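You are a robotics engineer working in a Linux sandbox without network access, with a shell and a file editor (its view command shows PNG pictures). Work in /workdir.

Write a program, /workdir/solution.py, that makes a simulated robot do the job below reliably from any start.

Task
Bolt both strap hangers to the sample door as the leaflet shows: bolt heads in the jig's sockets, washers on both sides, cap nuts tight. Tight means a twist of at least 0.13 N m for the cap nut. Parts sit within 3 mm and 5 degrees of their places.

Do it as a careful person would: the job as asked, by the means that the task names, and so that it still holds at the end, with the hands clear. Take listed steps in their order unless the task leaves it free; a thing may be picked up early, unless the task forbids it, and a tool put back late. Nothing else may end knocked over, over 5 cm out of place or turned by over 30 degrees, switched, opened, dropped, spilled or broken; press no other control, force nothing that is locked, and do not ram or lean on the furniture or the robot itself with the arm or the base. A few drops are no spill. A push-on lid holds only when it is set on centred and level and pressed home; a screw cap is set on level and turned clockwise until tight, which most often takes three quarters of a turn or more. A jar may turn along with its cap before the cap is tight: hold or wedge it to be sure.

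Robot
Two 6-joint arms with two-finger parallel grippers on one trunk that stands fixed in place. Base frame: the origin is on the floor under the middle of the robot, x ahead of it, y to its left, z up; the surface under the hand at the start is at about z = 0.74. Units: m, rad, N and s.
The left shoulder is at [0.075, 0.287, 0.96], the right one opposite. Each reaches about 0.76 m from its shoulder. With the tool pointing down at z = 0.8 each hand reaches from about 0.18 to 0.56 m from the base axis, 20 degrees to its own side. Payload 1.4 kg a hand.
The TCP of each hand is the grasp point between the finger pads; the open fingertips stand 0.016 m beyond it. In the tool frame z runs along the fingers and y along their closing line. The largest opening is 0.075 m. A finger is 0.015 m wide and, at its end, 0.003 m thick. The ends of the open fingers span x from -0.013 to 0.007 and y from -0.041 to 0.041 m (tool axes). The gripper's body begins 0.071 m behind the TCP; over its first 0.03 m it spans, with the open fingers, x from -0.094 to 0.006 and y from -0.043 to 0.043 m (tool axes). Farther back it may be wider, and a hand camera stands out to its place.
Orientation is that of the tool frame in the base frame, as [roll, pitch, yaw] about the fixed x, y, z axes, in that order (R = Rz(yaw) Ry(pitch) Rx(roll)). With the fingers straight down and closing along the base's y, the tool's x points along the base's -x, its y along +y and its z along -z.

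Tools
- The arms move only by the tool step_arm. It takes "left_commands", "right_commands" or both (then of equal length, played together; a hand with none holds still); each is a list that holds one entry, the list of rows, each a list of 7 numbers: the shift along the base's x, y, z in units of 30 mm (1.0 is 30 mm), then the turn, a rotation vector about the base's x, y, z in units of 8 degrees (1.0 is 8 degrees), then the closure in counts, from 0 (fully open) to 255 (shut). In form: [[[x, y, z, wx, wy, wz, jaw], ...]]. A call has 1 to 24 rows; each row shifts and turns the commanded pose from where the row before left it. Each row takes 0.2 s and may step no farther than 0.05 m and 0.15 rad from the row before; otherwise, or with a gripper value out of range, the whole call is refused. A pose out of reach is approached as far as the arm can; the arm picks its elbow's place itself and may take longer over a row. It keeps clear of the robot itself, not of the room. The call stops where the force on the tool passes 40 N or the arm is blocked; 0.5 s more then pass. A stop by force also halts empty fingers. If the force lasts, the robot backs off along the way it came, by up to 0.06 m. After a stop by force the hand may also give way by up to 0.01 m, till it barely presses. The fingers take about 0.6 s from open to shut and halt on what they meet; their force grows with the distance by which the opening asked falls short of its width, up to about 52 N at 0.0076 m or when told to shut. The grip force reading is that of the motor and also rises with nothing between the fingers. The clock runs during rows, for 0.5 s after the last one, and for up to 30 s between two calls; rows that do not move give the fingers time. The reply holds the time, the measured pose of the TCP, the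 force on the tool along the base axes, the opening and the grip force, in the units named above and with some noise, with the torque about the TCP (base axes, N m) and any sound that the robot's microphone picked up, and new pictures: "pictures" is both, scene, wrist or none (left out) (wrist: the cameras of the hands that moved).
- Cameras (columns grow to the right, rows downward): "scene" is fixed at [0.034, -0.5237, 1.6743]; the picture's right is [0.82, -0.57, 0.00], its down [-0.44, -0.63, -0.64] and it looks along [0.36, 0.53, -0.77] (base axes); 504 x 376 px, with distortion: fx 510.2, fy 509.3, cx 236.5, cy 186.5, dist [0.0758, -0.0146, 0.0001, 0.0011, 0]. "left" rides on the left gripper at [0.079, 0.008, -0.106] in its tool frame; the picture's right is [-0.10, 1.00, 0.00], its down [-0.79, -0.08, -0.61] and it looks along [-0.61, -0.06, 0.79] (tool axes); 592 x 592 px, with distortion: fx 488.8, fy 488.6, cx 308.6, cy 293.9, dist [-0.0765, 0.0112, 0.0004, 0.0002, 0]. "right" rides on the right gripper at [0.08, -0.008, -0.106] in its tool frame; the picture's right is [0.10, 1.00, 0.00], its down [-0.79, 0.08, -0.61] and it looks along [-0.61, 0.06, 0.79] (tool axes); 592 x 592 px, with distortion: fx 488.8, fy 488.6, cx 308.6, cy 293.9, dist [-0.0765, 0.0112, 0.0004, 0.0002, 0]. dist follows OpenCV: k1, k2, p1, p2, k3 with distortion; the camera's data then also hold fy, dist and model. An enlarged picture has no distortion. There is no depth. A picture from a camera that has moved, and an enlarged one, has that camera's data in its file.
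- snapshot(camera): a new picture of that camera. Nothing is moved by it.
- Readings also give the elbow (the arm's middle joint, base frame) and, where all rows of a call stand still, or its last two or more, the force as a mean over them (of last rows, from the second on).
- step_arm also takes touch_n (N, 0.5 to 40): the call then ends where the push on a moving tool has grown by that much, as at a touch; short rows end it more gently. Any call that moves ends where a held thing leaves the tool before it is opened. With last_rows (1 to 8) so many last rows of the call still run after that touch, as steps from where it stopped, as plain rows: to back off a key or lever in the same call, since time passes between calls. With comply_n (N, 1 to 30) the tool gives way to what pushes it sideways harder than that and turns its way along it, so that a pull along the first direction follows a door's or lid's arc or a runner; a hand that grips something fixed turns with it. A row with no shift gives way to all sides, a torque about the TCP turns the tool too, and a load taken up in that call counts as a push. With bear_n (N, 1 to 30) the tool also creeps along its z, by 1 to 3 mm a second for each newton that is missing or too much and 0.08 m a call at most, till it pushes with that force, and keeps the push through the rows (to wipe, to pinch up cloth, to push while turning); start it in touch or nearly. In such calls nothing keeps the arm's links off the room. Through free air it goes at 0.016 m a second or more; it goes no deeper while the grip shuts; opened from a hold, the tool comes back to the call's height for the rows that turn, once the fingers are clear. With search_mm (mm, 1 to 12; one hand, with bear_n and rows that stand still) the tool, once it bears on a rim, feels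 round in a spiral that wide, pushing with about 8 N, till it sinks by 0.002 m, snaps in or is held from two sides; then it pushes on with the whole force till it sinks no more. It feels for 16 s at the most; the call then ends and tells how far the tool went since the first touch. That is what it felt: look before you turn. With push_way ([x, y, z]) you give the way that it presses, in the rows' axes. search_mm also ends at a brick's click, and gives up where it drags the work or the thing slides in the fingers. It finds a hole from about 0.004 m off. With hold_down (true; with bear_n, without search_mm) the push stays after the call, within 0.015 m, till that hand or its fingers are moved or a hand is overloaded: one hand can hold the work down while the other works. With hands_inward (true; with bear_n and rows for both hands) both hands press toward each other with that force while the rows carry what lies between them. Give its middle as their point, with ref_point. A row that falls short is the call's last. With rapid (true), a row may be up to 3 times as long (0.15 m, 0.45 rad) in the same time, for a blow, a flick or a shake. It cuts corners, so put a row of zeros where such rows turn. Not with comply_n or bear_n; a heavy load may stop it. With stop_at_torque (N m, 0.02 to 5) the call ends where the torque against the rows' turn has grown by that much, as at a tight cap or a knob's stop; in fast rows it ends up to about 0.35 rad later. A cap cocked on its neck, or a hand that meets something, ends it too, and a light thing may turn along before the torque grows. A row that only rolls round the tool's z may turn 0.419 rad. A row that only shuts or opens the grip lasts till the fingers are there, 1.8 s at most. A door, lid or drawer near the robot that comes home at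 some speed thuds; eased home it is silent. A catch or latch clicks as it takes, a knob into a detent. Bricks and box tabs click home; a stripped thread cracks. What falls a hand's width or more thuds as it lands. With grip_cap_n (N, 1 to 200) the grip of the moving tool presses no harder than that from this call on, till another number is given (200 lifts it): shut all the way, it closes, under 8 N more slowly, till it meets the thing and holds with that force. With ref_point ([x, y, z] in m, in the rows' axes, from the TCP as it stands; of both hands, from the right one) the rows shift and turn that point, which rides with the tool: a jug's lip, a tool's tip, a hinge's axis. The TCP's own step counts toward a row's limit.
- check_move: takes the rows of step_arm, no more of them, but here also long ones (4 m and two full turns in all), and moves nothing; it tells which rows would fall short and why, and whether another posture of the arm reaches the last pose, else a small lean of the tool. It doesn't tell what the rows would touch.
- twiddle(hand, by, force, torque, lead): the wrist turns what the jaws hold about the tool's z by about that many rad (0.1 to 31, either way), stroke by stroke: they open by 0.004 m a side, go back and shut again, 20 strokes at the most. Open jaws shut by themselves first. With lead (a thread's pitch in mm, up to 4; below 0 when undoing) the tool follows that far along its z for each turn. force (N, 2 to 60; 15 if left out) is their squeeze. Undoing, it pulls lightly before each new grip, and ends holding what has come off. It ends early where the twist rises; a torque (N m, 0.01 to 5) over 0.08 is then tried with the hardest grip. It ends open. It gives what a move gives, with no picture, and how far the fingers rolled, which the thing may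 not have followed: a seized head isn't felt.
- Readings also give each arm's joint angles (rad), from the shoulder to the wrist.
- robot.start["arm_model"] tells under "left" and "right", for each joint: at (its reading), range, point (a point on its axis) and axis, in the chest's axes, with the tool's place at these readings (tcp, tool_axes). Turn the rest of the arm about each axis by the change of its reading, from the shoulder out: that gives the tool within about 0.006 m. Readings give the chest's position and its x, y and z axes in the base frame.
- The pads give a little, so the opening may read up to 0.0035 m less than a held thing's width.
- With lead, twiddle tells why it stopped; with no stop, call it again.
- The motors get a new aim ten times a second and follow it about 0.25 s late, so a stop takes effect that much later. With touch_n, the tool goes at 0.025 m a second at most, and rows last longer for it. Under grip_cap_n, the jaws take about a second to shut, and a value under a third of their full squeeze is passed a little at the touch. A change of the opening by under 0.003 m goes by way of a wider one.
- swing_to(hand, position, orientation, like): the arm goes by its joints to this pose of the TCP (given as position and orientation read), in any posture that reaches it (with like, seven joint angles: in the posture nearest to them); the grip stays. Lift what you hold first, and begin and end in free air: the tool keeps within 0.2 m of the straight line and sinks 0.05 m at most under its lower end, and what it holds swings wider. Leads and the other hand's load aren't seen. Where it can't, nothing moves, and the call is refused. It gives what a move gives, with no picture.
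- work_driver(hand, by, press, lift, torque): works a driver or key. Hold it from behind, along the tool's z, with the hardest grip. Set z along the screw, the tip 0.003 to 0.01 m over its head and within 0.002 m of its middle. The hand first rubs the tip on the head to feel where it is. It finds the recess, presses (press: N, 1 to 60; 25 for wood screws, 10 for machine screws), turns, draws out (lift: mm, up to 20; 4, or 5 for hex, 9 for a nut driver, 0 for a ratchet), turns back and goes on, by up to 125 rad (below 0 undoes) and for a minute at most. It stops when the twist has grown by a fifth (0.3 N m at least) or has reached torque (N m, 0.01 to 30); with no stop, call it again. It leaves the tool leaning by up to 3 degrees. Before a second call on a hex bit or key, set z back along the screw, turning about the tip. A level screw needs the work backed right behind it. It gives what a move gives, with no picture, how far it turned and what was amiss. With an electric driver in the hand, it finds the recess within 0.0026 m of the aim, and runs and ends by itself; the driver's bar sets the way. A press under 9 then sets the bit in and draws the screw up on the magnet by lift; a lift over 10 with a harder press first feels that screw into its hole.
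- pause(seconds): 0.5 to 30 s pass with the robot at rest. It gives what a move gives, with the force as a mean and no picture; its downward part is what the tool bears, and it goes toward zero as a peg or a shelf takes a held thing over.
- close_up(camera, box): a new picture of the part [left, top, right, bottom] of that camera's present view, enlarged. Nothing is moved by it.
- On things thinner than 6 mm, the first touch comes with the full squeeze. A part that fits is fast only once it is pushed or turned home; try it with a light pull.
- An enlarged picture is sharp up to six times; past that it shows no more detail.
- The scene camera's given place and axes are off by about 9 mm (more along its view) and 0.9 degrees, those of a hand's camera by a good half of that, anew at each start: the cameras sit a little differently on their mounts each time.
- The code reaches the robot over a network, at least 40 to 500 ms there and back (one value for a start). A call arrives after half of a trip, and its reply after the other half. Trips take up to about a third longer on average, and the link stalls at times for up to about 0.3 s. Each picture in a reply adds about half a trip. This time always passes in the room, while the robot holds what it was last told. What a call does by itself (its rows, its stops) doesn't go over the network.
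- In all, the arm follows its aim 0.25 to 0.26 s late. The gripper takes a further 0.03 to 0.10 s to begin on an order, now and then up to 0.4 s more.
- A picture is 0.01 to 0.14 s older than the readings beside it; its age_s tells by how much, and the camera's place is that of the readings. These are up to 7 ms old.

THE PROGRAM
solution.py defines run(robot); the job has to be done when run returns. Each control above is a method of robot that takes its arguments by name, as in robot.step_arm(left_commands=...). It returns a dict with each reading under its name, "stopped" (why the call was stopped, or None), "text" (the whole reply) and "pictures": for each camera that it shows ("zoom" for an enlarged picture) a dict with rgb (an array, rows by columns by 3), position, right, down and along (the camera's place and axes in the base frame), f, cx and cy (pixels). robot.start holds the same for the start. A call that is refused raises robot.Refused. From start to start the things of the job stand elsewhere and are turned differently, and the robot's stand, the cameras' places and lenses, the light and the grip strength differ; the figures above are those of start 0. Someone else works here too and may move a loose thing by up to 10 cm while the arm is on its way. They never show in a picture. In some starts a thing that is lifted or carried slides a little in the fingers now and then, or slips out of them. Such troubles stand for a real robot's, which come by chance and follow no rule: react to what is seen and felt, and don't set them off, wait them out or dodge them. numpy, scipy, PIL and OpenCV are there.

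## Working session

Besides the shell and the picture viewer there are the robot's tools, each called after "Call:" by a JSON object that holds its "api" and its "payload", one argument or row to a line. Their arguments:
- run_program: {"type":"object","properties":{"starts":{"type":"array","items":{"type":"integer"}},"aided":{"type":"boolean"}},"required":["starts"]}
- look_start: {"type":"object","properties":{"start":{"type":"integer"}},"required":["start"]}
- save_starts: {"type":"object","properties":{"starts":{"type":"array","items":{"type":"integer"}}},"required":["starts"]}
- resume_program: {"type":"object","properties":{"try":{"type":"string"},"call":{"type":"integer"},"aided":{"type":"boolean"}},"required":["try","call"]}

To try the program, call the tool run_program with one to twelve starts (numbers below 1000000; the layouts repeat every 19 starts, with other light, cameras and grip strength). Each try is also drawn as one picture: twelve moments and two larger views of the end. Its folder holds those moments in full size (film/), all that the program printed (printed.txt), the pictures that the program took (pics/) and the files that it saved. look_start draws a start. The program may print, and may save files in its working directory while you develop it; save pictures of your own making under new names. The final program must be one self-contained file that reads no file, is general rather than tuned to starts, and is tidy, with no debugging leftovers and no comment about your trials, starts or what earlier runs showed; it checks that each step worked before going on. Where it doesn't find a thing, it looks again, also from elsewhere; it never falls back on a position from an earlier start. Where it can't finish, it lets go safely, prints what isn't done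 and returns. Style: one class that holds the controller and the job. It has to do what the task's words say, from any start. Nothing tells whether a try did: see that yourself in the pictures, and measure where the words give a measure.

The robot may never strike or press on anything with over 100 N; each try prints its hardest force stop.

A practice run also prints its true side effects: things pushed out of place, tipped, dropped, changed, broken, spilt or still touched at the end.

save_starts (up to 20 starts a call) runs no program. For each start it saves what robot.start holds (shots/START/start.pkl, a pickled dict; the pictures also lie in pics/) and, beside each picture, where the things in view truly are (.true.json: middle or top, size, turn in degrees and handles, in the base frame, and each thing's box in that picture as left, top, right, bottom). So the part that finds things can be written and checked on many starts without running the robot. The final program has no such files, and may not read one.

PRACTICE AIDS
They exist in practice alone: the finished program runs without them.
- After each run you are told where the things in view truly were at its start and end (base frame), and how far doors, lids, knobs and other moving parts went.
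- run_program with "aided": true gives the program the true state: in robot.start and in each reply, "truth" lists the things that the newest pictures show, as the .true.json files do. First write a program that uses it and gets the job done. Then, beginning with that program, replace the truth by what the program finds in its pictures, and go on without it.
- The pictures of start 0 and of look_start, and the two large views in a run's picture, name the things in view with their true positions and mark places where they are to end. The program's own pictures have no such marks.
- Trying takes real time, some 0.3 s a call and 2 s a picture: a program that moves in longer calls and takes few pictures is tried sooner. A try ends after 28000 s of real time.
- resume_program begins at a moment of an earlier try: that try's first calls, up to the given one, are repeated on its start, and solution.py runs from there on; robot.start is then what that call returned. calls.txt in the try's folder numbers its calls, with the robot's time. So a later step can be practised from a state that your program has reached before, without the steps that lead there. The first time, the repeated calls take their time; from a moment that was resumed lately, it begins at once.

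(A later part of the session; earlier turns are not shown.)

```bash
cd /workdir && cat src/c_control.py
```

```text
class HangerJob:
    """The estimate of the scene, the control of both arms, and the job itself."""

    def __init__(self, robot):
        self.robot = robot
        self.covariance = np.zeros((0, 0))
        self.things, self.watcher = [], None
        self.left, self.right = self.new_arm("left", 1), self.new_arm("right", -1)
        self.overview = self.new_camera("scene", None, spread(7, 12, 0.7, 0.7))
        self.table = self.new_thing("table")
        self.assume(self.table, flat(z=TABLE_Z), np.zeros(6))
        self.jig, self.board, self.door = map(self.new_thing, ("jig", "board", "door"))
        self.hangers = [self.new_thing("hanger") for _ in range(2)]
        for kind, place in ON_BOARD:
            self.new_thing(kind).on_board = flat(*np.array(place) * MM)

    # ------------------------------------------------------------ the estimate

    def new_errors(self, spreads):
        first = len(self.covariance)
        self.covariance = np.pad(self.covariance, (0, len(spreads)))
        self.covariance[first:, first:] = np.diag(spreads ** 2)
        return slice(first, first + len(spreads))

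    def new_thing(self, kind, solids=()):
        thing = Record(slot=self.new_errors(np.zeros(6)), kind=kind, solids=SHAPES.get(kind, solids),
                       pose=None, holder=None, on_board=None, place=None)
        self.things.append(thing)
        return thing

    def new_camera(self, name, arm, spreads):
        camera = self.new_thing(name)
        camera.lens = read_picture(self.robot.start["pictures"][name])
        camera.mount = camera.lens.read
        if arm:
            model = self.robot.start["arm_model"][name]
            axes = Rotation.from_matrix(np.transpose(model["tool_axes"])).as_matrix()
            camera.mount = inverse(raised(pose(model["tcp"], axes), arm.base[2, 3])) @ camera.lens.read
        self.attach(camera, arm, camera.mount, spreads)
        return camera

    def new_arm(self, name, side):
        arm = Record(name=name, side=side, base=flat(0.06, 0.3 * side, 0.96), held=None, load=NO_LOAD,
                     slot=self.new_errors(ERROR_SPREADS), errors=np.zeros(len(ERROR_SPREADS)),
                     slack=np.zeros(6), stiction=np.zeros((2, 6)), opening=WIDE_OPEN, gap=WIDE_OPEN)
        arm.errors[SAG] = USUAL_SAG
        arm.rest = grip_pose((0.27, 0.36 * side, 0.95), 0, 0)
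        arm.joints = self.joints_in(self.robot.start, arm)
        arm.aim = chain(arm.base, arm.joints)[0]
        arm.camera = self.new_camera(name, arm, spread(4.5, 5.5, 0.45, 0.45))
        arm.fingers = [self.new_thing("finger", finger(way)) for way in (-1, 1)]
        self.attach(self.new_thing("hand", HAND), arm, np.eye(4), np.zeros(6))
        self.set_fingers(arm)
        return arm

    def attach(self, thing, holder, T, spreads):
        """Gives a thing a pose on its holder, with an error of its own."""
        thing.pose, thing.holder = T, holder
        self.covariance[thing.slot] = self.covariance[:, thing.slot] = 0
        self.doubt(thing, spreads)

    def doubt(self, thing, spreads, about=np.eye(4)):
        """Adds to the error of a thing's pose, about a frame on the thing."""
        self.covariance[thing.slot, thing.slot] += twist_map(about) * spreads ** 2 @ twist_map(about).T

    def assume(self, thing, T, spreads, like=None, holder=None):
        """Takes a thing to be at T, as wrongly as another thing and by the spreads on top of that."""
        tool, tool_effect = self.locate_tool(holder)
        rows = twist_map(inverse(T)) @ ((self.locate(like)[1] if like else 0) - tool_effect)
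        shared = rows @ self.covariance
        self.covariance[thing.slot], self.covariance[:, thing.slot] = shared, shared.T
        self.covariance[thing.slot, thing.slot] = shared @ rows.T + np.diag(spreads ** 2)
        thing.pose, thing.holder = inverse(tool) @ T, holder

    def set_fingers(self, arm):
        for thing, way in zip(arm.fingers, (-1, 1)):
            self.attach(thing, arm, flat(y=way * arm.gap / 2), spread(0.25, 0.25, 0.25, 0.25))

    def true_chain(self, arm, joints):
        """Where the tool and the joints truly are, by the estimate, when the joints read so."""
        errors = arm.errors
        sag = errors[SAG] * gravity_torques(arm.base, joints, arm.load)
        tool, frames = chain(arm.base @ pose(*errors[BASE].reshape(2, 3)),
                             joints + arm.slack + errors[OFFSET] + errors[PLAY] + sag)
        return tool @ pose(*(errors[WRIST] + errors[DRIFT]).reshape(2, 3)), frames

    def locate_tool(self, arm):
        """The tool's pose and its motion for each error; the base frame's where there is no arm."""
        effect = np.zeros((6, len(self.covariance)))
        if arm is None:
            return np.eye(4), effect
        tool, frames = self.true_chain(arm, arm.joints)
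        turns = jacobian(frames, np.zeros(3))
        effect[:, arm.slot] = np.c_[turns, turns, turns * gravity_torques(arm.base, arm.joints, arm.load),
                                    twist_map(arm.base), twist_map(tool), twist_map(tool)]
        return tool, effect

    def locate(self, thing):
        tool, effect = self.locate_tool(thing.holder)
        effect[:, thing.slot] = twist_map(tool @ thing.pose)
        return tool @ thing.pose, effect

    def tool(self, arm):
        return self.true_chain(arm, arm.joints)[0]

    def where(self, thing):
        return self.tool(thing.holder) @ thing.pose if thing.holder else thing.pose

    def correct(self, change):
        for arm in (self.left, self.right):
            arm.errors = arm.errors + change[arm.slot]
        for thing in self.things:
            if thing.pose is not None:
                thing.pose = thing.pose @ pose(*change[thing.slot].reshape(2, 3))

    def belief(self):
        return (self.covariance.copy(), self.left.errors, self.right.errors,
                [(thing.pose, thing.holder) for thing in self.things])

    def restore(self, belief):
        self.covariance, self.left.errors, self.right.errors = belief[0].copy(), belief[1], belief[2]
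        for thing, state in zip(self.things, belief[3]):
            thing.pose, thing.holder = state

    def age(self, arm, steps):
        """Follows the joints' backlash through a motion, and forgets the errors that don't last."""
        for step in steps:
            arm.slack = np.clip(arm.slack - step, -BACKLASH, BACKLASH)
        travel = np.abs(steps).sum(0)
        kept = np.ones(len(ERROR_SPREADS))
        kept[PLAY] = np.exp(-(travel + 0.05 * travel.sum()) / (10 * MRAD))
        kept[DRIFT] = np.exp(-norm(travel) / 0.6)
        arm.errors = arm.errors * kept
        self.covariance[arm.slot] *= kept[:, None]
        self.covariance[:, arm.slot] *= kept
        self.covariance[arm.slot, arm.slot] += np.diag((1 - kept ** 2) * ERROR_SPREADS ** 2)

    # ------------------------------------------------------------ seeing

    def photograph(self, camera, point=None, width=None):
        """A picture, enlarged so that it shows that width around a point if one is given."""
        lens, zoom = camera.lens, 1
        if width:
            seen = apply(inverse(self.where(camera)), point)
            zoom = min(6, lens.size.min() * seen[2] / (width * lens.focal[0]))
        if zoom > 1.2:
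            half = lens.size / zoom / 2
            middle = np.clip(project(lens, seen), half, lens.size - half)
            corners = [float(v) for v in np.r_[middle - half, middle + half]]
            data = self.robot.close_up(camera=camera.kind, box=corners)["pictures"]["zoom"]
        else:
            data = self.robot.snapshot(camera=camera.kind)["pictures"][camera.kind]
        picture = read_picture(data)
        picture.camera, arm = camera, camera.holder
        if arm:
            arm.joints = refined(arm.base, arm.joints, picture.read @ inverse(camera.mount), 0.15 * MRAD)
        return picture

    def scene(self, camera, group=()):
        """All known things as the camera has them, those of the group first."""
        view = inverse(self.where(camera))
        others = [t for t in self.things if t.solids and t.pose is not None and t not in group]
        return bodies(view, [(thing, self.where(thing)) for thing in [*group, *others]], len(group))

    def match(self, picture, group, slack=25, needed=0.4):
        """Corrects the estimate by a group's edges if the needed share shows; gives the surplus, or 0."""
        before, camera = self.belief(), picture.camera
        marks = outline(picture, self.scene(camera, group))
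        group = [thing for index, thing in enumerate(group) if (marks.owner == index).sum() >= 8]
        total = np.zeros(len(self.covariance))
        for reach in (0, 8, 4):
            marks = outline(picture, self.scene(camera, group))
            if len(marks.owner) < 8:
                surplus = 0.0
                break
            view, view_effect = self.locate(camera)
            effect = np.concatenate([twist_map(inverse(view)) @ (self.locate(t)[1] - view_effect) for t in group])
            gain = self.covariance @ effect.T
            covariance = effect @ gain
            blocks = {i: slice(6 * i, 6 * i + 6) for i in np.unique(marks.owner)}
            for index, block in blocks.items():
                covariance[block, block] += match_limits(picture, marks.points[marks.owner == index])
            if reach:
                edges, widths = edge_candidates(picture, marks, reach), np.geomspace(reach / 2, reach / 6, 6)
            else:
                block = blocks[np.bincount(marks.owner).argmax()]
                motion = rough_match(picture, marks, covariance[block, block], slack)
                offsets = (marks.across * (marks.motion @ motion)).sum(1)[:, None]
                edges, widths = (offsets, np.ones_like(offsets)), (100, 20, 5, 2)
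            pull, information, weights = fine_match(marks, *edges, covariance, effect @ total, widths)
            self.correct(gain @ pull - total)
            total, surplus = gain @ pull, (weights - needed).sum()
            picture.marks, picture.weights = marks, weights  # DEV
        if surplus <= 0:
            self.restore(before)
            return 0.0
        self.covariance -= gain @ np.linalg.solve(np.eye(len(pull)) + information @ covariance, information @ gain.T)
        self.covariance = (self.covariance + self.covariance.T) / 2
        return surplus

    def standing(self):
        return [thing for thing in self.things if thing.solids and thing.pose is not None and not thing.holder]

    def take_bearings(self, picture, without=()):
        """Matches the hand's own fingers and all that stands still."""
        if picture.camera.holder:
            self.match(picture, picture.camera.holder.fingers)
        self.match(picture, [thing for thing in self.standing() if thing not in without], slack=40, needed=0.3)

    def look(self, camera, *group, at=None, width=None):
        """Takes a picture and tells whether the group shows near where it should be."""
        picture = self.photograph(camera, at, width)
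        self.take_bearings(picture, group)
        return bool(group) and self.match(picture, group) > 0

    def best_guess(self, picture, group, guesses, slack=8, needed=0.52):
        """Keeps the best matching of several guesses at the group's poses, favouring the earlier ones."""
        before = best = self.belief()
        most = 0.0
        for guess in guesses:
            self.restore(before)
            guess()
            surplus = self.match(picture, group, slack, needed)
            if surplus > 1.15 * most:
                best, most = self.belief(), surplus
        self.restore(best)
        return most

    def heights(self, points):
        """How high the things that stand still reach, over or under each point."""
        eye = pose((0.5, 0, 100), TOOL_DOWN)
        rays = apply(inverse(eye), points.reshape(-1, 3))
        depth = cast(bodies(inverse(eye), [(t, t.pose) for t in self.standing()]), rays / rays[:, 2:])[0]
        return eye[2, 3] - depth.reshape(points.shape[:-1])

    def likely_poses(self, picture, thing, centre, radius, lies, count=6):
        """The poses, each one of the lies shifted to near the centre, at which the picture looks most like the thing."""
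        size = max(norm(piece.corners[:, :2]).max() for piece in thing.solids)
        cell, height = np.clip(size / 45, 1 * MM, 3 * MM), FACE_HEIGHTS[thing.kind] * MM
        view = inverse(self.where(picture.camera))

        def pixels_around(middle, half):
            steps = np.arange(-int(half / cell), int(half / cell) + 1) * cell
            points = middle + np.stack(np.broadcast_arrays(steps[:, None], steps, 0.0), -1)
            return points, project(picture, apply(view, points + height * UP))

        def drawn(scene, pixels):
            _, colour, owner = cast(scene, rays_through(picture, pixels.reshape(-1, 2)))
            return colour.reshape(*pixels.shape[:2], 3), owner.reshape(pixels.shape[:2])

        points, pixels = pixels_around(centre, radius + size)
        valid = in_frame(picture, pixels) & (drawn([b for b in self.scene(picture.camera) if b.of_robot], pixels)[1] < 0)
        allowed = (norm(points - centre) < radius) & (np.abs(self.heights(points) - centre[2]) < 6 * MM)
        if not (valid & allowed).any():
            return []
        middle = points[valid & allowed].mean(0)
        for other in self.things:
            if other.kind == thing.kind and other is not thing and other.pose is not None:
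                allowed &= norm(points[..., :2] - self.where(other)[:2, 3]) > np.clip(size / 3, 15 * MM, None)
        image = relief(sample(cv2.GaussianBlur(picture.rgb, (0, 0), 1), pixels), valid, 0.3 * size / cell + 4)
        pixels, found = pixels_around(middle, 1.15 * size + 25 * MM)[1], []
        for lie in lies:
            T = shifted(lie, middle)
            placed = [(self.table, flat(z=centre[2])), (thing, T)] + [(t, T @ at) for t, at in self.riders(thing)]
            colour = drawn(bodies(view, placed), pixels)[0]
            pattern = relief(colour, np.ones(colour.shape[:2], bool), 0.3 * size / cell + 4)
            score = likeness(image, valid, cv2.GaussianBlur(pattern, (0, 0), 1)) * allowed
            peaks = (score == cv2.dilate(score, np.ones((11, 11)))) & (score > 0.25)
            found += [(value, shifted(lie, point)) for value, point in zip(score[peaks], points[peaks])]
        poses = []
        for _, T in sorted(found, key=lambda item: -item[0]):
            if len(poses) < count and all(norm(T[:3, 3] - other[:3, 3]) > 6 * cell for other in poses):
                poses.append(T)
        return poses

    def riders(self, thing):
        """The parts that are still on the board, and their places on it."""
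        return [(part, part.on_board) for part in self.things if thing is self.board and part.on_board is not None]

    def find(self, picture, thing, centre, radius, yaws, askew=0.0):
        """Searches a picture for a thing within a radius of the centre; one that may lie askew may lie on others."""
        def lay(T):
            self.assume(thing, T, spread(0, 0, 0.08 + askew, 0.08 + askew))
            self.doubt(thing, spread(40, 0.15 + min(3 * askew, 4), 0, 10), inverse(T) @ flat(*T[:3, 3]))
            for part, at in self.riders(thing):
                self.assume(part, T @ at, spread(0.5, 0.1, 0.2, 0.1), like=thing)

        supports = self.standing() if askew else [self.table]
        poses = [T for support in supports for height in SHELVES.get(support.kind, ())
                 for rest in RESTS.get(thing.kind, [np.eye(4)])
                 for T in self.likely_poses(picture, thing, np.r_[centre[:2], support.pose[2, 3] + height * MM],
                                            radius, [flat(yaw=yaw) @ rest for yaw in yaws])]
        return self.best_guess(picture, [thing] + [part for part, _ in self.riders(thing)],
                               [partial(lay, T) for T in poses])

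    # ------------------------------------------------------------ moving

    @staticmethod
    def joints_in(reply, arm):
        angles = np.array(reply[arm.name + "_joint angles"])[[0, 1, 3, 4, 5, 6]] - (0, 0, 0, 0, np.pi / 2, 0)
        joints = angles * np.array([-arm.side, 1, 1, 1, -arm.side, -arm.side])
        read = pose(reply[arm.name + "_position"],
                    Rotation.from_euler("xyz", reply[arm.name + "_orientation"]).as_matrix())
        return refined(arm.base, joints, read, 0.4 * MRAD)

    def friction(self, arm, joints):
        """The aim at which the joints rest with no push either way, and the lead that moves them."""
        tool, frames = self.true_chain(arm, joints)
        own = gravity_torques(arm.base, joints, NO_LOAD)
        carried = -jacobian(frames, apply(tool, arm.load[1]))[2] * arm.load[0]
        return joints - DROOP_PER_LOAD * own - carried / STIFFNESS, LEAD + LEAD_PER_LOAD * np.abs(own + carried)

    def play(self, arm, aims, openings=None, steps=None, **options):
        """Sends the joints' aims, one a row, and takes in the readings."""
        openings, before = [arm.opening] * len(aims) if openings is None else openings, arm.joints
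        for first in range(0, len(aims), 24):
            poses = [arm.aim] + [chain(arm.base, joints)[0] for joints in aims[first:first + 24]]
            rows = [[*map(float, difference(aim, last) / np.repeat([30 * MM, 8 * DEG], 3)),
                     float(np.clip(255 * (1 - opening / WIDE_OPEN), 0, 255))]
                    for last, aim, opening in zip(poses, poses[1:], openings[first:])]
            reply = self.robot.step_arm(**{arm.name + "_commands": [rows]}, rapid=True, **options)
            arm.aim, arm.aimed, arm.opening = poses[-1], aims[first + len(rows) - 1], openings[first + len(rows) - 1]
            arm.joints = self.joints_in(reply, arm)
            stop = reply["stopped"] or (np.abs(arm.aimed - arm.joints).max() > 0.2 and "it fell short")
            if stop:
                arm.aim, arm.aimed = chain(arm.base, arm.joints)[0], arm.joints
                break
        self.reply = reply  # DEV
        self.age(arm, [arm.joints - before] if steps is None or stop else steps)
        if abs(reply[arm.name + "_finger_gap"] - arm.gap) > 0.25 * MM:
            arm.gap = reply[arm.name + "_finger_gap"]
            self.set_fingers(arm)
        if stop and not reply["stopped"]:
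            self.swing(arm, arm.aim)
        if stop and "stop_at_torque" not in options:
            raise RuntimeError(f"the {arm.name} arm was stopped: {stop}")
        return reply

    def swing(self, arm, goal):
        """Goes to a pose as read; from then on the arm's aim is known exactly."""
        angles = Rotation.from_matrix(goal[:3, :3]).as_euler("xyz")
        reply = self.robot.swing_to(hand=arm.name, position=goal[:3, 3].tolist(), orientation=angles.tolist())
        joints = self.joints_in(reply, arm)
        self.age(arm, [joints - arm.joints])
        arm.joints, arm.aimed, arm.aim = joints, joints, goal
        return reply

    def solve(self, arm, goal, joints):
        for _ in range(25):
            moved = np.clip(joints + joint_step(*self.true_chain(arm, joints), goal), LOWEST, HIGHEST)
            if np.abs(moved - joints).max() < 0.1 * MRAD:
                break
            joints = moved
        return moved

    def follow(self, arm, poses, opening=None, **options):
        """Takes the tool through poses, a row each, with every joint's aim leading it by its friction."""
        path = [arm.joints]
        for goal in poses:
            joints = self.solve(arm, goal, path[-1])
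            path += list(np.linspace(path[-1], joints, int(np.abs(joints - path[-1]).max() / 0.2) + 2)[1:])
        steps, aims = np.diff(path, axis=0), []
        if opening is not None:
            arm.opening, aims = opening, [arm.aimed]
        for joints, step in zip(path[1:], steps):
            rest, lead = self.friction(arm, joints)
            aims.append(rest + lead * np.clip(step / (0.2 * MRAD), -1, 1))
        self.last_path = path  # DEV
        return self.play(arm, aims + [aims[-1], aims[-1], rest], steps=steps, **options)

    def move(self, arm, *goals, pace=1.0, **options):
        """Straight lines to each goal in turn, starting and ending softly."""
        poses = [self.tool(arm)]
        for goal in goals:
            start, way = poses[-1], difference(goal, poses[-1])
            rows = int(max(norm(way[:3]) / 0.035, norm(way[3:]) / 0.1) / pace) + 2
            poses += [advanced(start, way * share) for share in eased(rows)]
        return self.follow(arm, poses[1:], **options)

    def pulse(self, arm, turns):
        """Turns joints by a little: by a short push past their friction, or else by a held one."""
        rest, lead = self.friction(arm, arm.joints)
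        before, ways, sizes = arm.joints, np.sign(turns), np.abs(turns)
        learnt = (ways > 0).astype(int), np.arange(6)
        lead = lead + arm.stiction[learnt]
        short = sizes < 9 * MRAD
        pushes = [] if short.all() else [np.where(short, 0, lead + push) for push in ramp(sizes)[:-1]]
        pushes.append(lead + np.where(short, PULSE_START + sizes / PULSE_GAIN, sizes))
        self.play(arm, [rest + ways * push for push in pushes] + [rest + np.where(short, 0, turns)])
        lacking = np.clip(sizes - ways * (arm.joints - before), -4 * MRAD, 4 * MRAD)
        arm.stiction[learnt] += np.where(short, 0.2 / PULSE_GAIN, 0.5) * lacking
        arm.stiction = np.clip(arm.stiction, -8 * MRAD, 14 * MRAD)

    def sinking(self, arm, point):
        """How a point on the tool moves for each metre that the shoulder alone lowers it."""
        way = jacobian(self.true_chain(arm, arm.joints)[1], point)[:, 1]
        return way / -way[2]

    def trim(self, arm, on_tool, goal, tolerance, tries=10):
        """Pulses a pose on the tool to the line along which the shoulder would lower it to the goal."""
        for count in range(tries + 1):
            tool, frames = self.true_chain(arm, arm.joints)
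            T = tool @ on_tool
            measure = np.eye(6)
            measure[:2, 2] = self.sinking(arm, T[:3, 3])[:2]
            measure /= tolerance[:, None]
            miss = measure @ difference(goal, T)
            if max(norm(miss[:2]), np.abs(miss).max()) < 1 or count == tries:
                return count
            self.pulse(arm, cheapest_turns(measure @ jacobian(frames, T[:3, 3]), miss))

    def lower(self, arm, depth):
        """Lowers the tool by the shoulder alone, so that it presses only lightly on what it meets.

        Where the tool stays short, the push is tried a little harder.
        """
        tool, frames = self.true_chain(arm, arm.joints)
        lever, way = -jacobian(frames, tool[:3, 3])[2, 1], np.sign(depth) * np.eye(6)[1]
        rest, lead = self.friction(arm, arm.joints)
        start, whole, done = arm.joints, abs(depth) / lever, 0.0
        for extra in np.array([0, 5, 10]) * MRAD:
            self.play(arm, [rest + way * (done + lead + extra + push) for push in ramp(whole - done)]
                      + [rest + way * whole])
            done = way @ (arm.joints - start)
            if (whole - done) * lever < 1.8 * MM:
                break

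    def set_jaws(self, arm, opening, rows=3, **options):
        """Moves the fingers, while the arm's aim comes round to what its load asks for."""
        aims = np.linspace(arm.aimed, self.friction(arm, arm.joints)[0], rows + 1)
        openings = np.linspace(arm.opening, opening, rows + 1)
        self.play(arm, [*aims[1:], aims[-1]], [*openings[1:], opening], **options)
```

```bash
cd /workdir && sed -n 1,270p src/d_job.py
```

```text
    # ------------------------------------------------------------ reaching

    def other(self, arm):
        return self.right if arm is self.left else self.left

    @staticmethod
    def bearing(arm, point):
        return np.arctan2(point[1] - arm.base[1, 3], point[0] - arm.base[0, 3])

    def elbow_at(self, arm, goal):
        """How far the elbow is bent at a goal; 0 where the arm can't get there with room to spare."""
        joints = self.solve(arm, goal, np.array([self.bearing(arm, goal[:3, 3]), 0.8, 1.4, 0.3, 0, 0]))
        miss = difference(goal, self.true_chain(arm, joints)[0])
        return joints[2] if norm(miss) < 0.003 and (np.abs(joints) < HIGHEST - 0.05).all() else 0

    def grip_point(self, part, T=None):
        return apply(self.where(part) if T is None else T, np.array(GRIP_POINTS[part.kind]) * MM)

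    def heading(self, arm, part, T):
        """The way in which the hand leans out over a part at T: along a long one, else away from the shoulder."""
        return yaw_of(T) if part.kind in LOADS else self.bearing(arm, T[:3, 3])

    def lean_for(self, arm, part, T):
        """The least lean with which the arm grips a part at T with its elbow well bent."""
        heading = self.heading(arm, part, T) + 30 * DEG * (part.kind in SIX_SIDED)
        for lean in np.arange(15, 41, 3):
            goal = grip_pose(self.grip_point(part, T), heading, lean * DEG)
            if self.elbow_at(arm, goal) > np.interp(lean, (27, 39), (1.1, 0.8)):
                return lean * DEG
        return np.inf

    def travel(self, arm, goal, height=TRAVEL_Z):
        """Up, across and down to a goal."""
        start = self.tool(arm)
        if norm(difference(goal, start)[:2]) < 25 * MM:
            self.move(arm, goal)
        else:
            self.move(arm, *[raised(T, height - T[2, 3]) for T in (start, goal) if T[2, 3] < height - 5 * MM], goal,
                      pace=0.5 if arm.load[0] else 1)

    def park(self, arm):
        if norm(difference(arm.rest, self.tool(arm))[:3]) > 0.04:
            self.travel(arm, arm.rest)

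    # ------------------------------------------------------------ finding

    def survey(self):
        """Finds the jig, the board, the door and the hangers."""
        for arm in (self.left, self.right):
            self.swing(arm, arm.rest)
        yaws = np.arange(-36, 37, 4) * DEG
        wanted = [(self.board, (0.48, -0.2), 0), (self.jig, (0.55, 0.05), 0), (self.door, (0.46, 0.35), 0),
                  *[(hanger, (0.74, 0.35), np.pi / 2) for hanger in self.hangers]]
        views = [(self.right, 0.29, -0.22, 0), (self.right, 0.40, -0.03, 12), (self.left, 0.36, 0.35, 0),
                 (self.left, 0.50, 0.38, 10), (self.left, 0.42, 0.10, -8)]
        for arm, x, y, yaw in views:
            self.park(self.other(arm))
            self.travel(arm, grip_pose((x, y, VIEW_Z), yaw * DEG, 10 * DEG))
            picture = self.photograph(arm.camera)
            self.take_bearings(picture)
            for thing, centre, heading in wanted:
                if thing.pose is None and norm(np.subtract(centre, (x + 0.15, y))) < 0.15:
                    self.find(picture, thing, centre, 0.18, heading + yaws)
        for thing, centre, heading in wanted:
            if thing.pose is None:
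                self.seek(thing, centre, 0.25, heading + 1.5 * yaws)
        self.park(self.left)
        self.look(self.overview)

    def seek(self, thing, centre, radius, yaws, askew=0.0):
        """Looks for a thing around a centre, from as many places as it takes."""
        thing.pose = thing.holder = None
        arm = self.left if centre[1] > 0.05 else self.right
        self.park(self.other(arm))
        arm.opening, outward = WIDE_OPEN, self.bearing(arm, centre)
        for aside in ((0, 0), (0, -0.08), (0, 0.08), (-0.08, 0), (0.08, 0)):
            x, y = np.add(centre[:2], aside) - 0.15 * np.array([np.cos(outward), np.sin(outward)])
            self.travel(arm, grip_pose((np.clip(x, 0.25, 0.48), np.clip(y, -0.4, 0.38), VIEW_Z), outward, 10 * DEG))
            picture = self.photograph(arm.camera)
            self.take_bearings(picture)
            if self.find(picture, thing, centre, radius + norm(aside), yaws, askew):
                return
        raise LookupError(f"a {thing.kind} is not to be found")

    def portray(self, arm, part, width):
        middle = apply(self.where(part), part.solids[-1].middle * 0.6)
        return self.photograph(arm.camera, middle, None if part.kind in LOADS else width)

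    def inspect(self, arm, part, width=0.075):
        picture = self.portray(arm, part, width)
        self.take_bearings(picture, [part])
        return self.match(picture, [part])

    def measure_flats(self, arm, part):
        """Finds how a six-sided part is turned about its axis."""
        def twist(angle):
            self.assume(part, self.where(part) @ flat(yaw=angle), spread(0.1, 0.05, 0.1, 6), part, part.holder)

        picture = self.photograph(arm.camera, apply(self.where(part), 12 * MM * UP), 0.06)
        self.take_bearings(picture, [part])
        self.best_guess(picture, [part], [partial(twist, a) for a in np.array([0, -12, 12, -24, 24]) * DEG], 25, 0.4)

    def stand_by(self, arm, part):
        """Brings the other hand to where its camera sees a part's place from the side."""
        helper = self.other(arm)
        helper.opening = WIDE_OPEN
        if part is self.door:
            point, heading, lean = (-0.065, helper.side * 0.21, 0.10), 55 * DEG, 28 * DEG
        else:
            point, heading, lean = (-0.06, helper.side * 0.13, 0.13), 65 * DEG, 25 * DEG
        goal = self.jig.pose @ grip_pose(point, arm.side * heading, lean)
        if norm(difference(goal, self.tool(helper))[:3]) > 0.02:
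            self.travel(helper, goal)
            self.look(helper.camera)
        self.watcher = helper

    def watch(self, part):
        """Looks at a part from the side, if a hand stands by for that, and tells whether it shows."""
        if not self.watcher:
            return False
        if part is self.door:
            seen = self.look(self.watcher.camera, part)
            return self.look(self.overview, part, at=apply(self.jig.pose, BOLT_TIP * UP), width=0.33) or seen
        fingers = part.holder.fingers if part.holder else []
        return self.look(self.watcher.camera, part, *fingers, at=self.grip_point(part),
                         width=0.22 if part.kind in LOADS else 0.11)

    # ------------------------------------------------------------ handling

    def pick(self, arm, part, T):
        """Picks a part up, with a lean that also serves at T."""
        def grip(height=0.0):
            point = self.grip_point(part) + lying * 2.5 * MM * UP
            return advanced(grip_pose(point, heading, lean), -height * self.sinking(arm, point))

        at, width = self.where(part), GRIP_WIDTHS[part.kind]
        heading, lying = self.heading(arm, part, at), part.kind == "washer" and part.on_board is None
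        lean = max(self.lean_for(arm, part, at), self.lean_for(arm, part, T) + (part.kind in LOADS) * at[2, 0])
        if lean == np.inf:
            raise LookupError(f"a {part.kind} lies out of reach")
        self.note("PICK", arm.name, part.kind, at[:3, 3] / MM, round(heading / DEG), round(lean / DEG))  # DEV
        arm.opening, arm.stiction, self.watcher = width + 16 * MM, 0.7 * arm.stiction, None
        self.park(self.other(arm))
        self.travel(arm, raised(grip(), 40 * MM))
        self.doubt(part, spread(0.5, 0.05, 0.1, 0))
        if not self.inspect(arm, part, 0.14):
            raise RuntimeError(f"a {part.kind} is not where it was")
        if part.kind == "nut":
            self.measure_flats(arm, part)
            heading += wrap(yaw_of(self.where(part)) - heading, 60 * DEG)
        self.move(arm, grip(8 * MM))
        for _ in range(3):
            if not self.inspect(arm, part):
                raise RuntimeError(f"a {part.kind} is not where it was")
            if not self.trim(arm, np.eye(4), grip(7 * MM), spread(1, 3.5, 2, 2)):
                break
        self.lower(arm, self.tool(arm)[2, 3] - grip()[2, 3] + lying * 2 * MM)
        if not lying:
            self.trim(arm, np.eye(4), grip(), spread(1.5, 2, 3, 3), 4)
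        self.set_jaws(arm, width - (12 if part.kind in LOADS else 5) * MM, rows=5)
        self.assume(part, self.where(part), spread(0.7, 0.15, 1.5, 2), part, arm)
        part.pose[1, 3] -= self.grip_point(part, part.pose)[1]
        arm.held, part.on_board = part, None
        self.check_hold(arm)
        self.move(arm, raised(self.tool(arm), 30 * MM), pace=0.25)
        self.check_hold(arm)
        if part.kind == "bolt":
            self.measure_flats(arm, part)

    def grips(self, arm):
        return bool(arm.held) and arm.gap > GRIP_WIDTHS[arm.held.kind] - 4 * MM

    def check_hold(self, arm, width=0.075):
        """Sees where the held part is; it may have slid in the fingers, or out of them."""
        part = arm.held
        if not self.grips(arm):
            raise RuntimeError(f"a {part.kind} is not in the hand")
        picture = self.portray(arm, part, width)
        self.take_bearings(picture)
        slides = [partial(self.doubt, part, spreads, pose(self.grip_point(part, np.eye(4))))
                  for spreads in (spread(0.05, 0.15, 0.2, 0.1), spread(0.3, 2, 1.5, 0.5), spread(0.7, 5, 4, 2))]
        seen = self.best_guess(picture, [part], slides[:1], 25, 0.68) or self.best_guess(picture, [part], slides, 60, 0.4)
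        if not (self.watch(part) or seen):
            raise RuntimeError(f"a {part.kind} does not show in the hand")
        weight, centre = LOADS.get(part.kind, NO_LOAD)
        arm.load = weight, apply(part.pose, centre)

    def carry(self, arm, T, height=TRAVEL_Z, watched=False):
        self.travel(arm, T @ inverse(arm.held.pose), height)
        if watched:
            self.stand_by(arm, arm.held)
        self.check_hold(arm, 0.16)

    def facing(self, arm, T, period=None):
        """The turn of T about its z, by whole periods if given, that has the holding hand point outward."""
        off = wrap(self.bearing(arm, T[:3, 3]) - heading_of(T @ inverse(arm.held.pose)))
        return off - wrap(off, period) if period else off

    def lower_to(self, arm, height):
        self.lower(arm, self.where(arm.held)[2, 3] - height)

    def let_go(self, arm, T, spreads, like=None):
        """Opens the hand, lifts it clear, and tells whether the part has settled at T."""
        part, arm.load = arm.held, NO_LOAD
        if part.kind in LOADS:
            self.set_jaws(arm, arm.opening)
        self.set_jaws(arm, GRIP_WIDTHS[part.kind] + 14 * MM, rows=5)
        self.assume(part, T, spreads, like)
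        arm.held = None
        self.move(arm, raised(self.tool(arm), 25 * MM), pace=0.4)
        T0 = inverse(self.where(self.jig)) @ T  # DEV
        seen = [self.inspect(arm, part, 0.09), self.watch(part)]
        self.note("RESULT", part.kind, seen, difference(inverse(self.where(self.jig)) @ self.where(part), T0) / spread(1, 1, 1, 1))  # DEV
        return any(seen)

    def lay_down(self, arm, part):
        """Sets a part down on the bench in front of the jig, where either hand can take it."""
        T = self.jig.pose @ LAY_BYS.get(part.kind, LAY_BYS["bolt"])
        if not arm.held:
            self.pick(arm, part, T)
        if part.kind not in LOADS:
            T = T @ flat(yaw=self.facing(arm, T))
        self.carry(arm, raised(T, 12 * MM))
        self.trim(arm, part.pose, raised(T, 10 * MM), spread(8, 6, 2, 10), 4)
        self.lower_to(arm, T[2, 3] - 2 * MM)
        T = shifted(T, difference(self.where(part), T)[:3] * (1, 1, 0))
        if not self.let_go(arm, T, spread(2.5, 0.1, 0.2, 3)) and part.kind not in LOADS:
            raise RuntimeError(f"a {part.kind} is not where it was set down")
        if part.kind in LOADS:
            self.seek(part, T[:3, 3], 0.05, yaw_of(T) + np.arange(-20, 21, 4) * DEG)

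    def take(self, arm, part, T):
        """Gets a part into a hand, by way of the other one where it lies too far off."""
        if arm.held:
            return
        leans = [self.lean_for(hand, part, self.where(part)) for hand in (arm, self.other(arm))]
        if self.other(arm).held or leans[0] > max(37 * DEG, leans[1]):
            self.lay_down(self.other(arm), part)
        self.pick(arm, part, T)

    def fetch(self, hanger):
        """Pinches a far hanger's strap from the side, which reaches farther, and drags it near on its wheel."""
        def pinch(at, back=0.0):
            return at @ flat(y=back) @ pose(rotation=(20 * DEG, 0, 0)) @ SIDEWAYS

        def spot():
            return flat(*apply(self.where(hanger), (50 * MM, edge, 2.2 * MM)), heading + np.pi / 2)

        arm, at = self.left, self.where(hanger)
        outward, across = self.bearing(arm, self.grip_point(hanger)), yaw_of(at) - np.pi / 2
        heading = across + np.clip(np.clip(across, outward, outward + 20 * DEG) - across, -25 * DEG, 25 * DEG)
        for edge in np.array([-5, -1, 3, 6]) * MM:
            if self.elbow_at(arm, pinch(spot())) > 0.8:
                break
        if not self.elbow_at(arm, pinch(spot())):
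            raise LookupError("a hanger lies out of reach")
        self.note("FETCH", at[:3, 3] / MM, round(across / DEG), round(heading / DEG), edge / MM, self.elbow_at(arm, pinch(spot())))  # DEV
        arm.opening, self.watcher = 24 * MM, None
        self.park(self.right)
        self.travel(arm, raised(pinch(spot(), 50 * MM), 20 * MM))
        for back, tolerance, tries in ((34 * MM, spread(3, 1.5, 2, 2), 8), (0.0, spread(4, 2, 3, 3), 3)):
            if not self.look(arm.camera, hanger):
                raise RuntimeError("a hanger is not where it was")
            self.move(arm, pinch(spot(), back), pace=0.3)
            self.look(arm.camera, hanger)
            self.trim(arm, np.eye(4), pinch(spot(), back), tolerance, tries)
        start = spot()
        end = flat(0.54, 0.35, start[2, 3], 70 * DEG)
        laid = end @ inverse(start) @ self.where(hanger)
        self.attach(hanger, arm, inverse(start @ SIDEWAYS) @ self.where(hanger), spread(3, 0.5, 1.5, 4))
```

```bash
cd /workdir && sed -n 271,520p src/d_job.py
```

```text
        arm.load = LOADS["hanger"][0] / 2, np.zeros(3)
        self.set_jaws(arm, 0, rows=8)
        if arm.gap < 3 * MM:
            raise RuntimeError("a hanger is not in the hand")
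        self.photograph(arm.camera)  # DEV
        self.move(arm, *[pinch(at @ pose(13 * MM * UP, (0, 5 * DEG, 0))) for at in (start, end)], pace=0.35)
        self.photograph(arm.camera)  # DEV
        self.move(arm, pinch(raised(end, 6 * MM)), pace=0.3)
        arm.load = NO_LOAD
        self.set_jaws(arm, 14 * MM)
        arm.opening = 22 * MM
        self.assume(hanger, laid, spread(8, 0.3, 0.5, 6))
        self.move(arm, pinch(end))
        self.photograph(arm.camera)  # DEV
        self.move(arm, pinch(end, 45 * MM), raised(pinch(end, 50 * MM), 40 * MM), pace=0.4)
        self.seek(hanger, laid[:3, 3], 0.05, yaw_of(laid) + np.arange(-28, 29, 4) * DEG)
        self.note("LAID", difference(self.where(hanger), laid) / spread(1, 1, 1, 1))  # DEV

    # ------------------------------------------------------------ fitting

    def seat(self, part, height=None, yaw=0.0):
        """A part's place in the jig, or a pose at another height over it."""
        return self.jig.pose @ flat(*part.place[:2, 3], part.place[2, 3] if height is None else height, yaw)

    def bolt_for(self, part):
        return min((t for t in self.things if t.kind == "bolt"), key=lambda t: norm((t.place - part.place)[:2, 3]))

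    def on_bolt(self, part, height, yaw=0.0):
        """A level pose for a washer or nut on its bolt, which may lean a little."""
        point = apply(self.where(self.bolt_for(part)), (height - SOCKET_FLOOR) * UP)
        return pose(point, self.seat(part, yaw=yaw)[:3, :3])

    def in_place(self, part):
        off = difference(self.where(part), self.seat(part))
        askew = norm(off[3:]) if part.kind in LOADS else tilt_of(self.where(part))
        return not part.holder and norm(off[:3]) < 3 * MM and askew < 5 * DEG

    def line_up(self, arm, target, tolerance, clearance=5 * MM):
        """Brings the held part to just over a target, a function that gives the part's pose there."""
        def hover(height):
            return advanced(target(), -height * self.sinking(arm, target()[:3, 3]))

        part = arm.held
        self.move(arm, hover(clearance + MM) @ inverse(part.pose), pace=0.5)
        for count in range(8):
            self.check_hold(arm)
            if not self.trim(arm, part.pose, hover(clearance), tolerance * (1 + 0.2 * count), 6):
                return
        raise RuntimeError(f"a {part.kind} can't be lined up")

    def thread_on(self, arm, target, tolerance, depth):
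        """Lowers the held part through the target until it has gone in; where it catches, tries anew."""
        for _ in range(5):
            self.line_up(arm, target, tolerance)
            self.lower_to(arm, target()[2, 3] - depth - 2.5 * MM)
            self.check_hold(arm)
            T = self.where(arm.held)
            self.note("sunk", difference(T, target()) / spread(1, 1, 1, 1))  # DEV
            height = T[2, 3] - target()[2, 3]
            if height < -depth:
                return
            if not self.watcher:
                # One camera tells distance poorly; the height at which the part caught tells it better.
                sight = T[:3, 3] - self.where(arm.camera)[:3, 3]
                shift = -sight / sight[2] * np.clip(0.7 * height, -MM, MM)
                arm.held.pose = inverse(self.tool(arm)) @ shifted(T, shift)
        raise RuntimeError(f"a {arm.held.kind} does not go into its place")

    def set_down(self, arm, tolerance):
        """Lowers a part that is on the bolts to its place, in steps whose arcs stay near the plumb line."""
        part, last = arm.held, False
        for _ in range(7):
            T, corners = self.where(part), part.solids[0].corners
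            height = T[2, 3] - self.seat(part)[2, 3]
            room = (apply(T, corners) - apply(self.seat(part), corners))[:, 2].min()
            self.note("room", room / MM, difference(T, self.seat(part)) / spread(1, 1, 1, 1))  # DEV
            if room < (4.5 if last else 1.5) * MM:
                return
            last = room < 8 * MM
            step = room + 2 * MM if last else np.clip(room - 5 * MM, 5 * MM, 12 * MM)
            ahead = room if last else step / 2
            goal = advanced(raised(self.seat(part), height - ahead), -ahead * self.sinking(arm, T[:3, 3]))
            self.trim(arm, part.pose, goal, tolerance, 3)
            self.lower_to(arm, T[2, 3] - step)
            self.check_hold(arm)
        raise RuntimeError(f"a {part.kind} does not go down on its bolts")

    def leave(self, arm, T, spreads, like):
        kind = arm.held.kind
        if not self.let_go(arm, T, spreads, like):
            raise RuntimeError(f"a {kind} does not show in its place")

    def fit_bolt(self, arm, bolt):
        self.take(arm, bolt, self.seat(bolt))
        yaw = self.facing(arm, self.seat(bolt), 60 * DEG)
        self.carry(arm, self.seat(bolt, SOCKET_RIM + 25 * MM, yaw))
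        self.thread_on(arm, partial(self.seat, bolt, SOCKET_RIM - 0.5 * MM, yaw), spread(0.6, 2, 2, 2), 1.8 * MM)
        self.leave(arm, self.seat(bolt, yaw=yaw), spread(0.3, 0.1, 0.2, 3), self.jig)

    def fit_washer(self, arm, washer):
        self.take(arm, washer, self.on_bolt(washer, BOLT_TIP))
        yaw = self.facing(arm, self.seat(washer))
        self.carry(arm, self.on_bolt(washer, BOLT_TIP + 25 * MM, yaw), watched=washer.place[2, 3] > DOOR_TOP)
        self.thread_on(arm, partial(self.on_bolt, washer, BOLT_TIP - 1.2 * MM, yaw), spread(0.5, 2, 4, 10), 1.5 * MM)
        self.leave(arm, self.on_bolt(washer, washer.place[2, 3], yaw), spread(0.7, 0.3, 1, 0), self.bolt_for(washer))

    def unsettle_bolts(self):
        for thing in self.things:
            if thing.kind == "bolt":
                self.doubt(thing, spread(0.1, 0.05, 0.6, 0))

    def fit_door(self, arm, door):
        self.take(arm, door, self.seat(door, BOLT_TIP))
        self.stand_by(arm, door)
        self.carry(arm, self.seat(door, BOLT_TIP + 22 * MM), 0.89)
        self.thread_on(arm, partial(self.seat, door, BOLT_TIP - 11 * MM), spread(0.9, 2.5, 1.2, 0.4), 4 * MM)
        self.set_down(arm, spread(1.2, 4, 1.5, 0.5))
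        self.unsettle_bolts()
        self.leave(arm, self.seat(door), spread(1, 0.5, 0.3, 0.5), self.jig)

    def fit_hanger(self, arm, hanger):
        if not hanger.holder and all(self.lean_for(hand, hanger, hanger.pose) > 37 * DEG for hand in (self.left, self.right)):
            self.fetch(hanger)
        self.take(arm, hanger, self.seat(hanger, BOLT_TIP))
        self.carry(arm, self.seat(hanger, BOLT_TIP + 30 * MM), watched=True)
        self.thread_on(arm, partial(self.seat, hanger, BOLT_TIP - 1.2 * MM), spread(0.7, 2, 2, 0.8), 3 * MM)
        self.set_down(arm, spread(1.5, 4, 3, 2))
        self.unsettle_bolts()
        self.leave(arm, self.seat(hanger), spread(1, 0.5, 0.3, 1), self.jig)

    def fit_nut(self, arm, nut):
        self.take(arm, nut, self.on_bolt(nut, BOLT_TIP))
        yaw = self.facing(arm, self.seat(nut)) + 30 * DEG
        self.carry(arm, self.on_bolt(nut, BOLT_TIP + 25 * MM, yaw), watched=True)
        self.start_nut(arm, nut, partial(self.on_bolt, nut, BOLT_TIP - 0.3 * MM, yaw))
        self.screw_down(arm, nut)

    def start_nut(self, arm, nut, target):
        """Sets the held nut on its bolt and turns it, until a light pull no longer lifts it off."""
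        for _ in range(5):
            self.line_up(arm, target, spread(0.45, 2, 3, 10), 4 * MM)
            self.lower_to(arm, target()[2, 3] - 2.5 * MM)
            self.check_hold(arm)
            self.note("sunk", difference(self.where(nut), target()) / spread(1, 1, 1, 1))  # DEV
            self.follow(arm, [target() @ flat(z=-2 * MM, yaw=-60 * DEG * share) @ inverse(nut.pose) for share in eased(12)])
            self.check_hold(arm)  # DEV
            self.note("turned", difference(self.where(nut), target()) / spread(1, 1, 1, 1))  # DEV
            self.lower(arm, -6 * MM)
            self.check_hold(arm)
            self.note("pulled", difference(self.where(nut), target()) / spread(1, 1, 1, 1))  # DEV
            if self.where(nut)[2, 3] < target()[2, 3] + 3 * MM:
                return
        raise RuntimeError("a nut does not take the thread")

    def twist(self, arm, nut, grip, angle, rate, opening, **options):
        """Turns the hand about a nut's axis, and the nut's pose along with it; gives how far, and the reply."""
        shares = eased(int(abs(angle) / rate) + 1)
        reply = self.follow(arm, [nut.pose @ flat(yaw=angle * share) @ grip for share in shares], opening, **options)
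        turned = yaw_of(inverse(nut.pose) @ self.tool(arm) @ inverse(grip))
        sunk = np.clip(nut.pose[2, 3] - self.seat(nut)[2, 3], 0, max(0, -turned) * PITCH / (2 * np.pi))
        self.assume(nut, nut.pose @ flat(z=-sunk, yaw=turned), spread(0.1, 0.1, 0, 0), nut)
        return turned, reply

    def screw_down(self, arm, nut):
        """Turns a nut down, a sixth of a turn with each stroke, until it is tight."""
        grip = grip_pose(self.grip_point(nut, np.eye(4)), 0, np.pi - tilt_of(self.tool(arm)))
        yaw = heading_of(self.tool(arm)) - yaw_of(self.jig.pose)
        self.assume(nut, self.on_bolt(nut, BOLT_TIP - 0.5 * MM, yaw), spread(0.3, 0.3, 0.2, 0), self.bolt_for(nut))
        arm.held, total, stops = None, 0.0, 0
        for count in range(70):
            stroke = wrap(yaw_of(nut.pose) - self.bearing(arm, nut.pose[:3, 3])) + 30 * DEG
            if stroke < 20 * DEG:
                stroke += self.twist(arm, nut, grip, 60 * DEG, 11 * DEG, 32 * MM)[0]
                if count % 6 == 0:
                    seen = self.inspect(arm, nut, 0.1), self.watch(nut)
                    self.note("NUT", count, seen, difference(self.where(nut), self.seat(nut))[:3] / MM)  # DEV
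            if self.stepwise and total > 36 * 60 * DEG:  # DEV
                if self.tighten(arm, nut, grip, stroke):  # DEV
                    break  # DEV
                continue  # DEV
            rate = (7 if count < 3 or total > 35 * 60 * DEG else 11) * DEG
            turned, reply = self.twist(arm, nut, raised(grip, -MM), -stroke, rate, 13 * MM, stop_at_torque=self.stop)
            total -= turned
            self.note("STROKE", count, "%.1f %.1f" % (turned / DEG, total / DEG / 60), reply[arm.name + "_torque"], reply[arm.name + "_wrist_force"], "gap %.1f" % (arm.gap / MM), reply["stopped"])  # DEV
            if arm.gap < 14.5 * MM:
                raise RuntimeError("a nut is not on its bolt")
            stops = stops + 1 if reply["stopped"] else 0
            if stops and total > 36 * 60 * DEG or stops > 4:
                self.tighten(arm, nut, grip, 30 * DEG)  # DEV
                break
        self.set_jaws(arm, 32 * MM)
        self.move(arm, raised(self.tool(arm), 40 * MM), pace=0.4)
        self.swing(arm, arm.aim)
        self.doubt(nut, spread(0.3, 1, 0.2, 5))
        seen = self.inspect(arm, nut, 0.1), self.watch(nut)
        self.note("RESULT nut", seen, difference(self.where(nut), self.seat(nut))[:3] / MM)  # DEV

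    # ------------------------------------------------------------ the job

    def get_clear(self):
        """Draws both hands back from whatever they touch; one that holds no part opens first."""
        self.watcher = None
        for arm in (self.left, self.right):
            if not self.grips(arm):
                arm.held, arm.load = None, NO_LOAD
                self.set_jaws(arm, max(arm.opening, min(arm.gap + 16 * MM, WIDE_OPEN)))
            tool = self.tool(arm)
            if tool[2, 3] < TRAVEL_Z:
                back = tool if arm.held else tool @ flat(z=-40 * MM)
                self.move(arm, back, raised(back, max(TRAVEL_Z - back[2, 3], 0)), pace=0.4)
            self.swing(arm, arm.aim)

    def regain(self, part):
        """Gets both hands clear after a setback, and finds the part again unless it is still held."""
        T = self.where(part)
        self.get_clear()
        if not (self.left.held or self.right.held):
            yaws = yaw_of(T) + np.arange(-48, 49, 4) * DEG if part.kind in LOADS else [yaw_of(T)]
            self.seek(part, T[:3, 3], 0.15, yaws, 2)

    def persist(self, arm, part):
        """Fits a part, and starts over from wherever a setback has left it."""
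        fit = {"bolt": self.fit_bolt, "washer": self.fit_washer, "door": self.fit_door,
               "hanger": self.fit_hanger, "nut": self.fit_nut}[part.kind]
        for attempt in range(3):
            try:
                if attempt:
                    self.regain(part)
                if not self.in_place(part):
                    fit(arm, part)
                return
            except (RuntimeError, self.robot.Refused) as setback:
                self.note("SETBACK", setback)  # DEV
        raise LookupError(f"a {part.kind} could not be fitted")

    def assign(self, kind, place):
        """The arm for a place, and the part for it: the left arm gets the small parts nearest to it."""
        arm = self.right if place[1, 3] < 0 else self.left
        parts = sorted((t for t in self.things if t.kind == kind and t.place is None),
                       key=lambda part: norm((part.pose - self.left.base)[:2, 3]))
        part = parts[0 if arm is self.left or kind in LOADS else -1]
        part.place = place
        return arm, part


def run(robot):
    HangerJob(robot).work()
```

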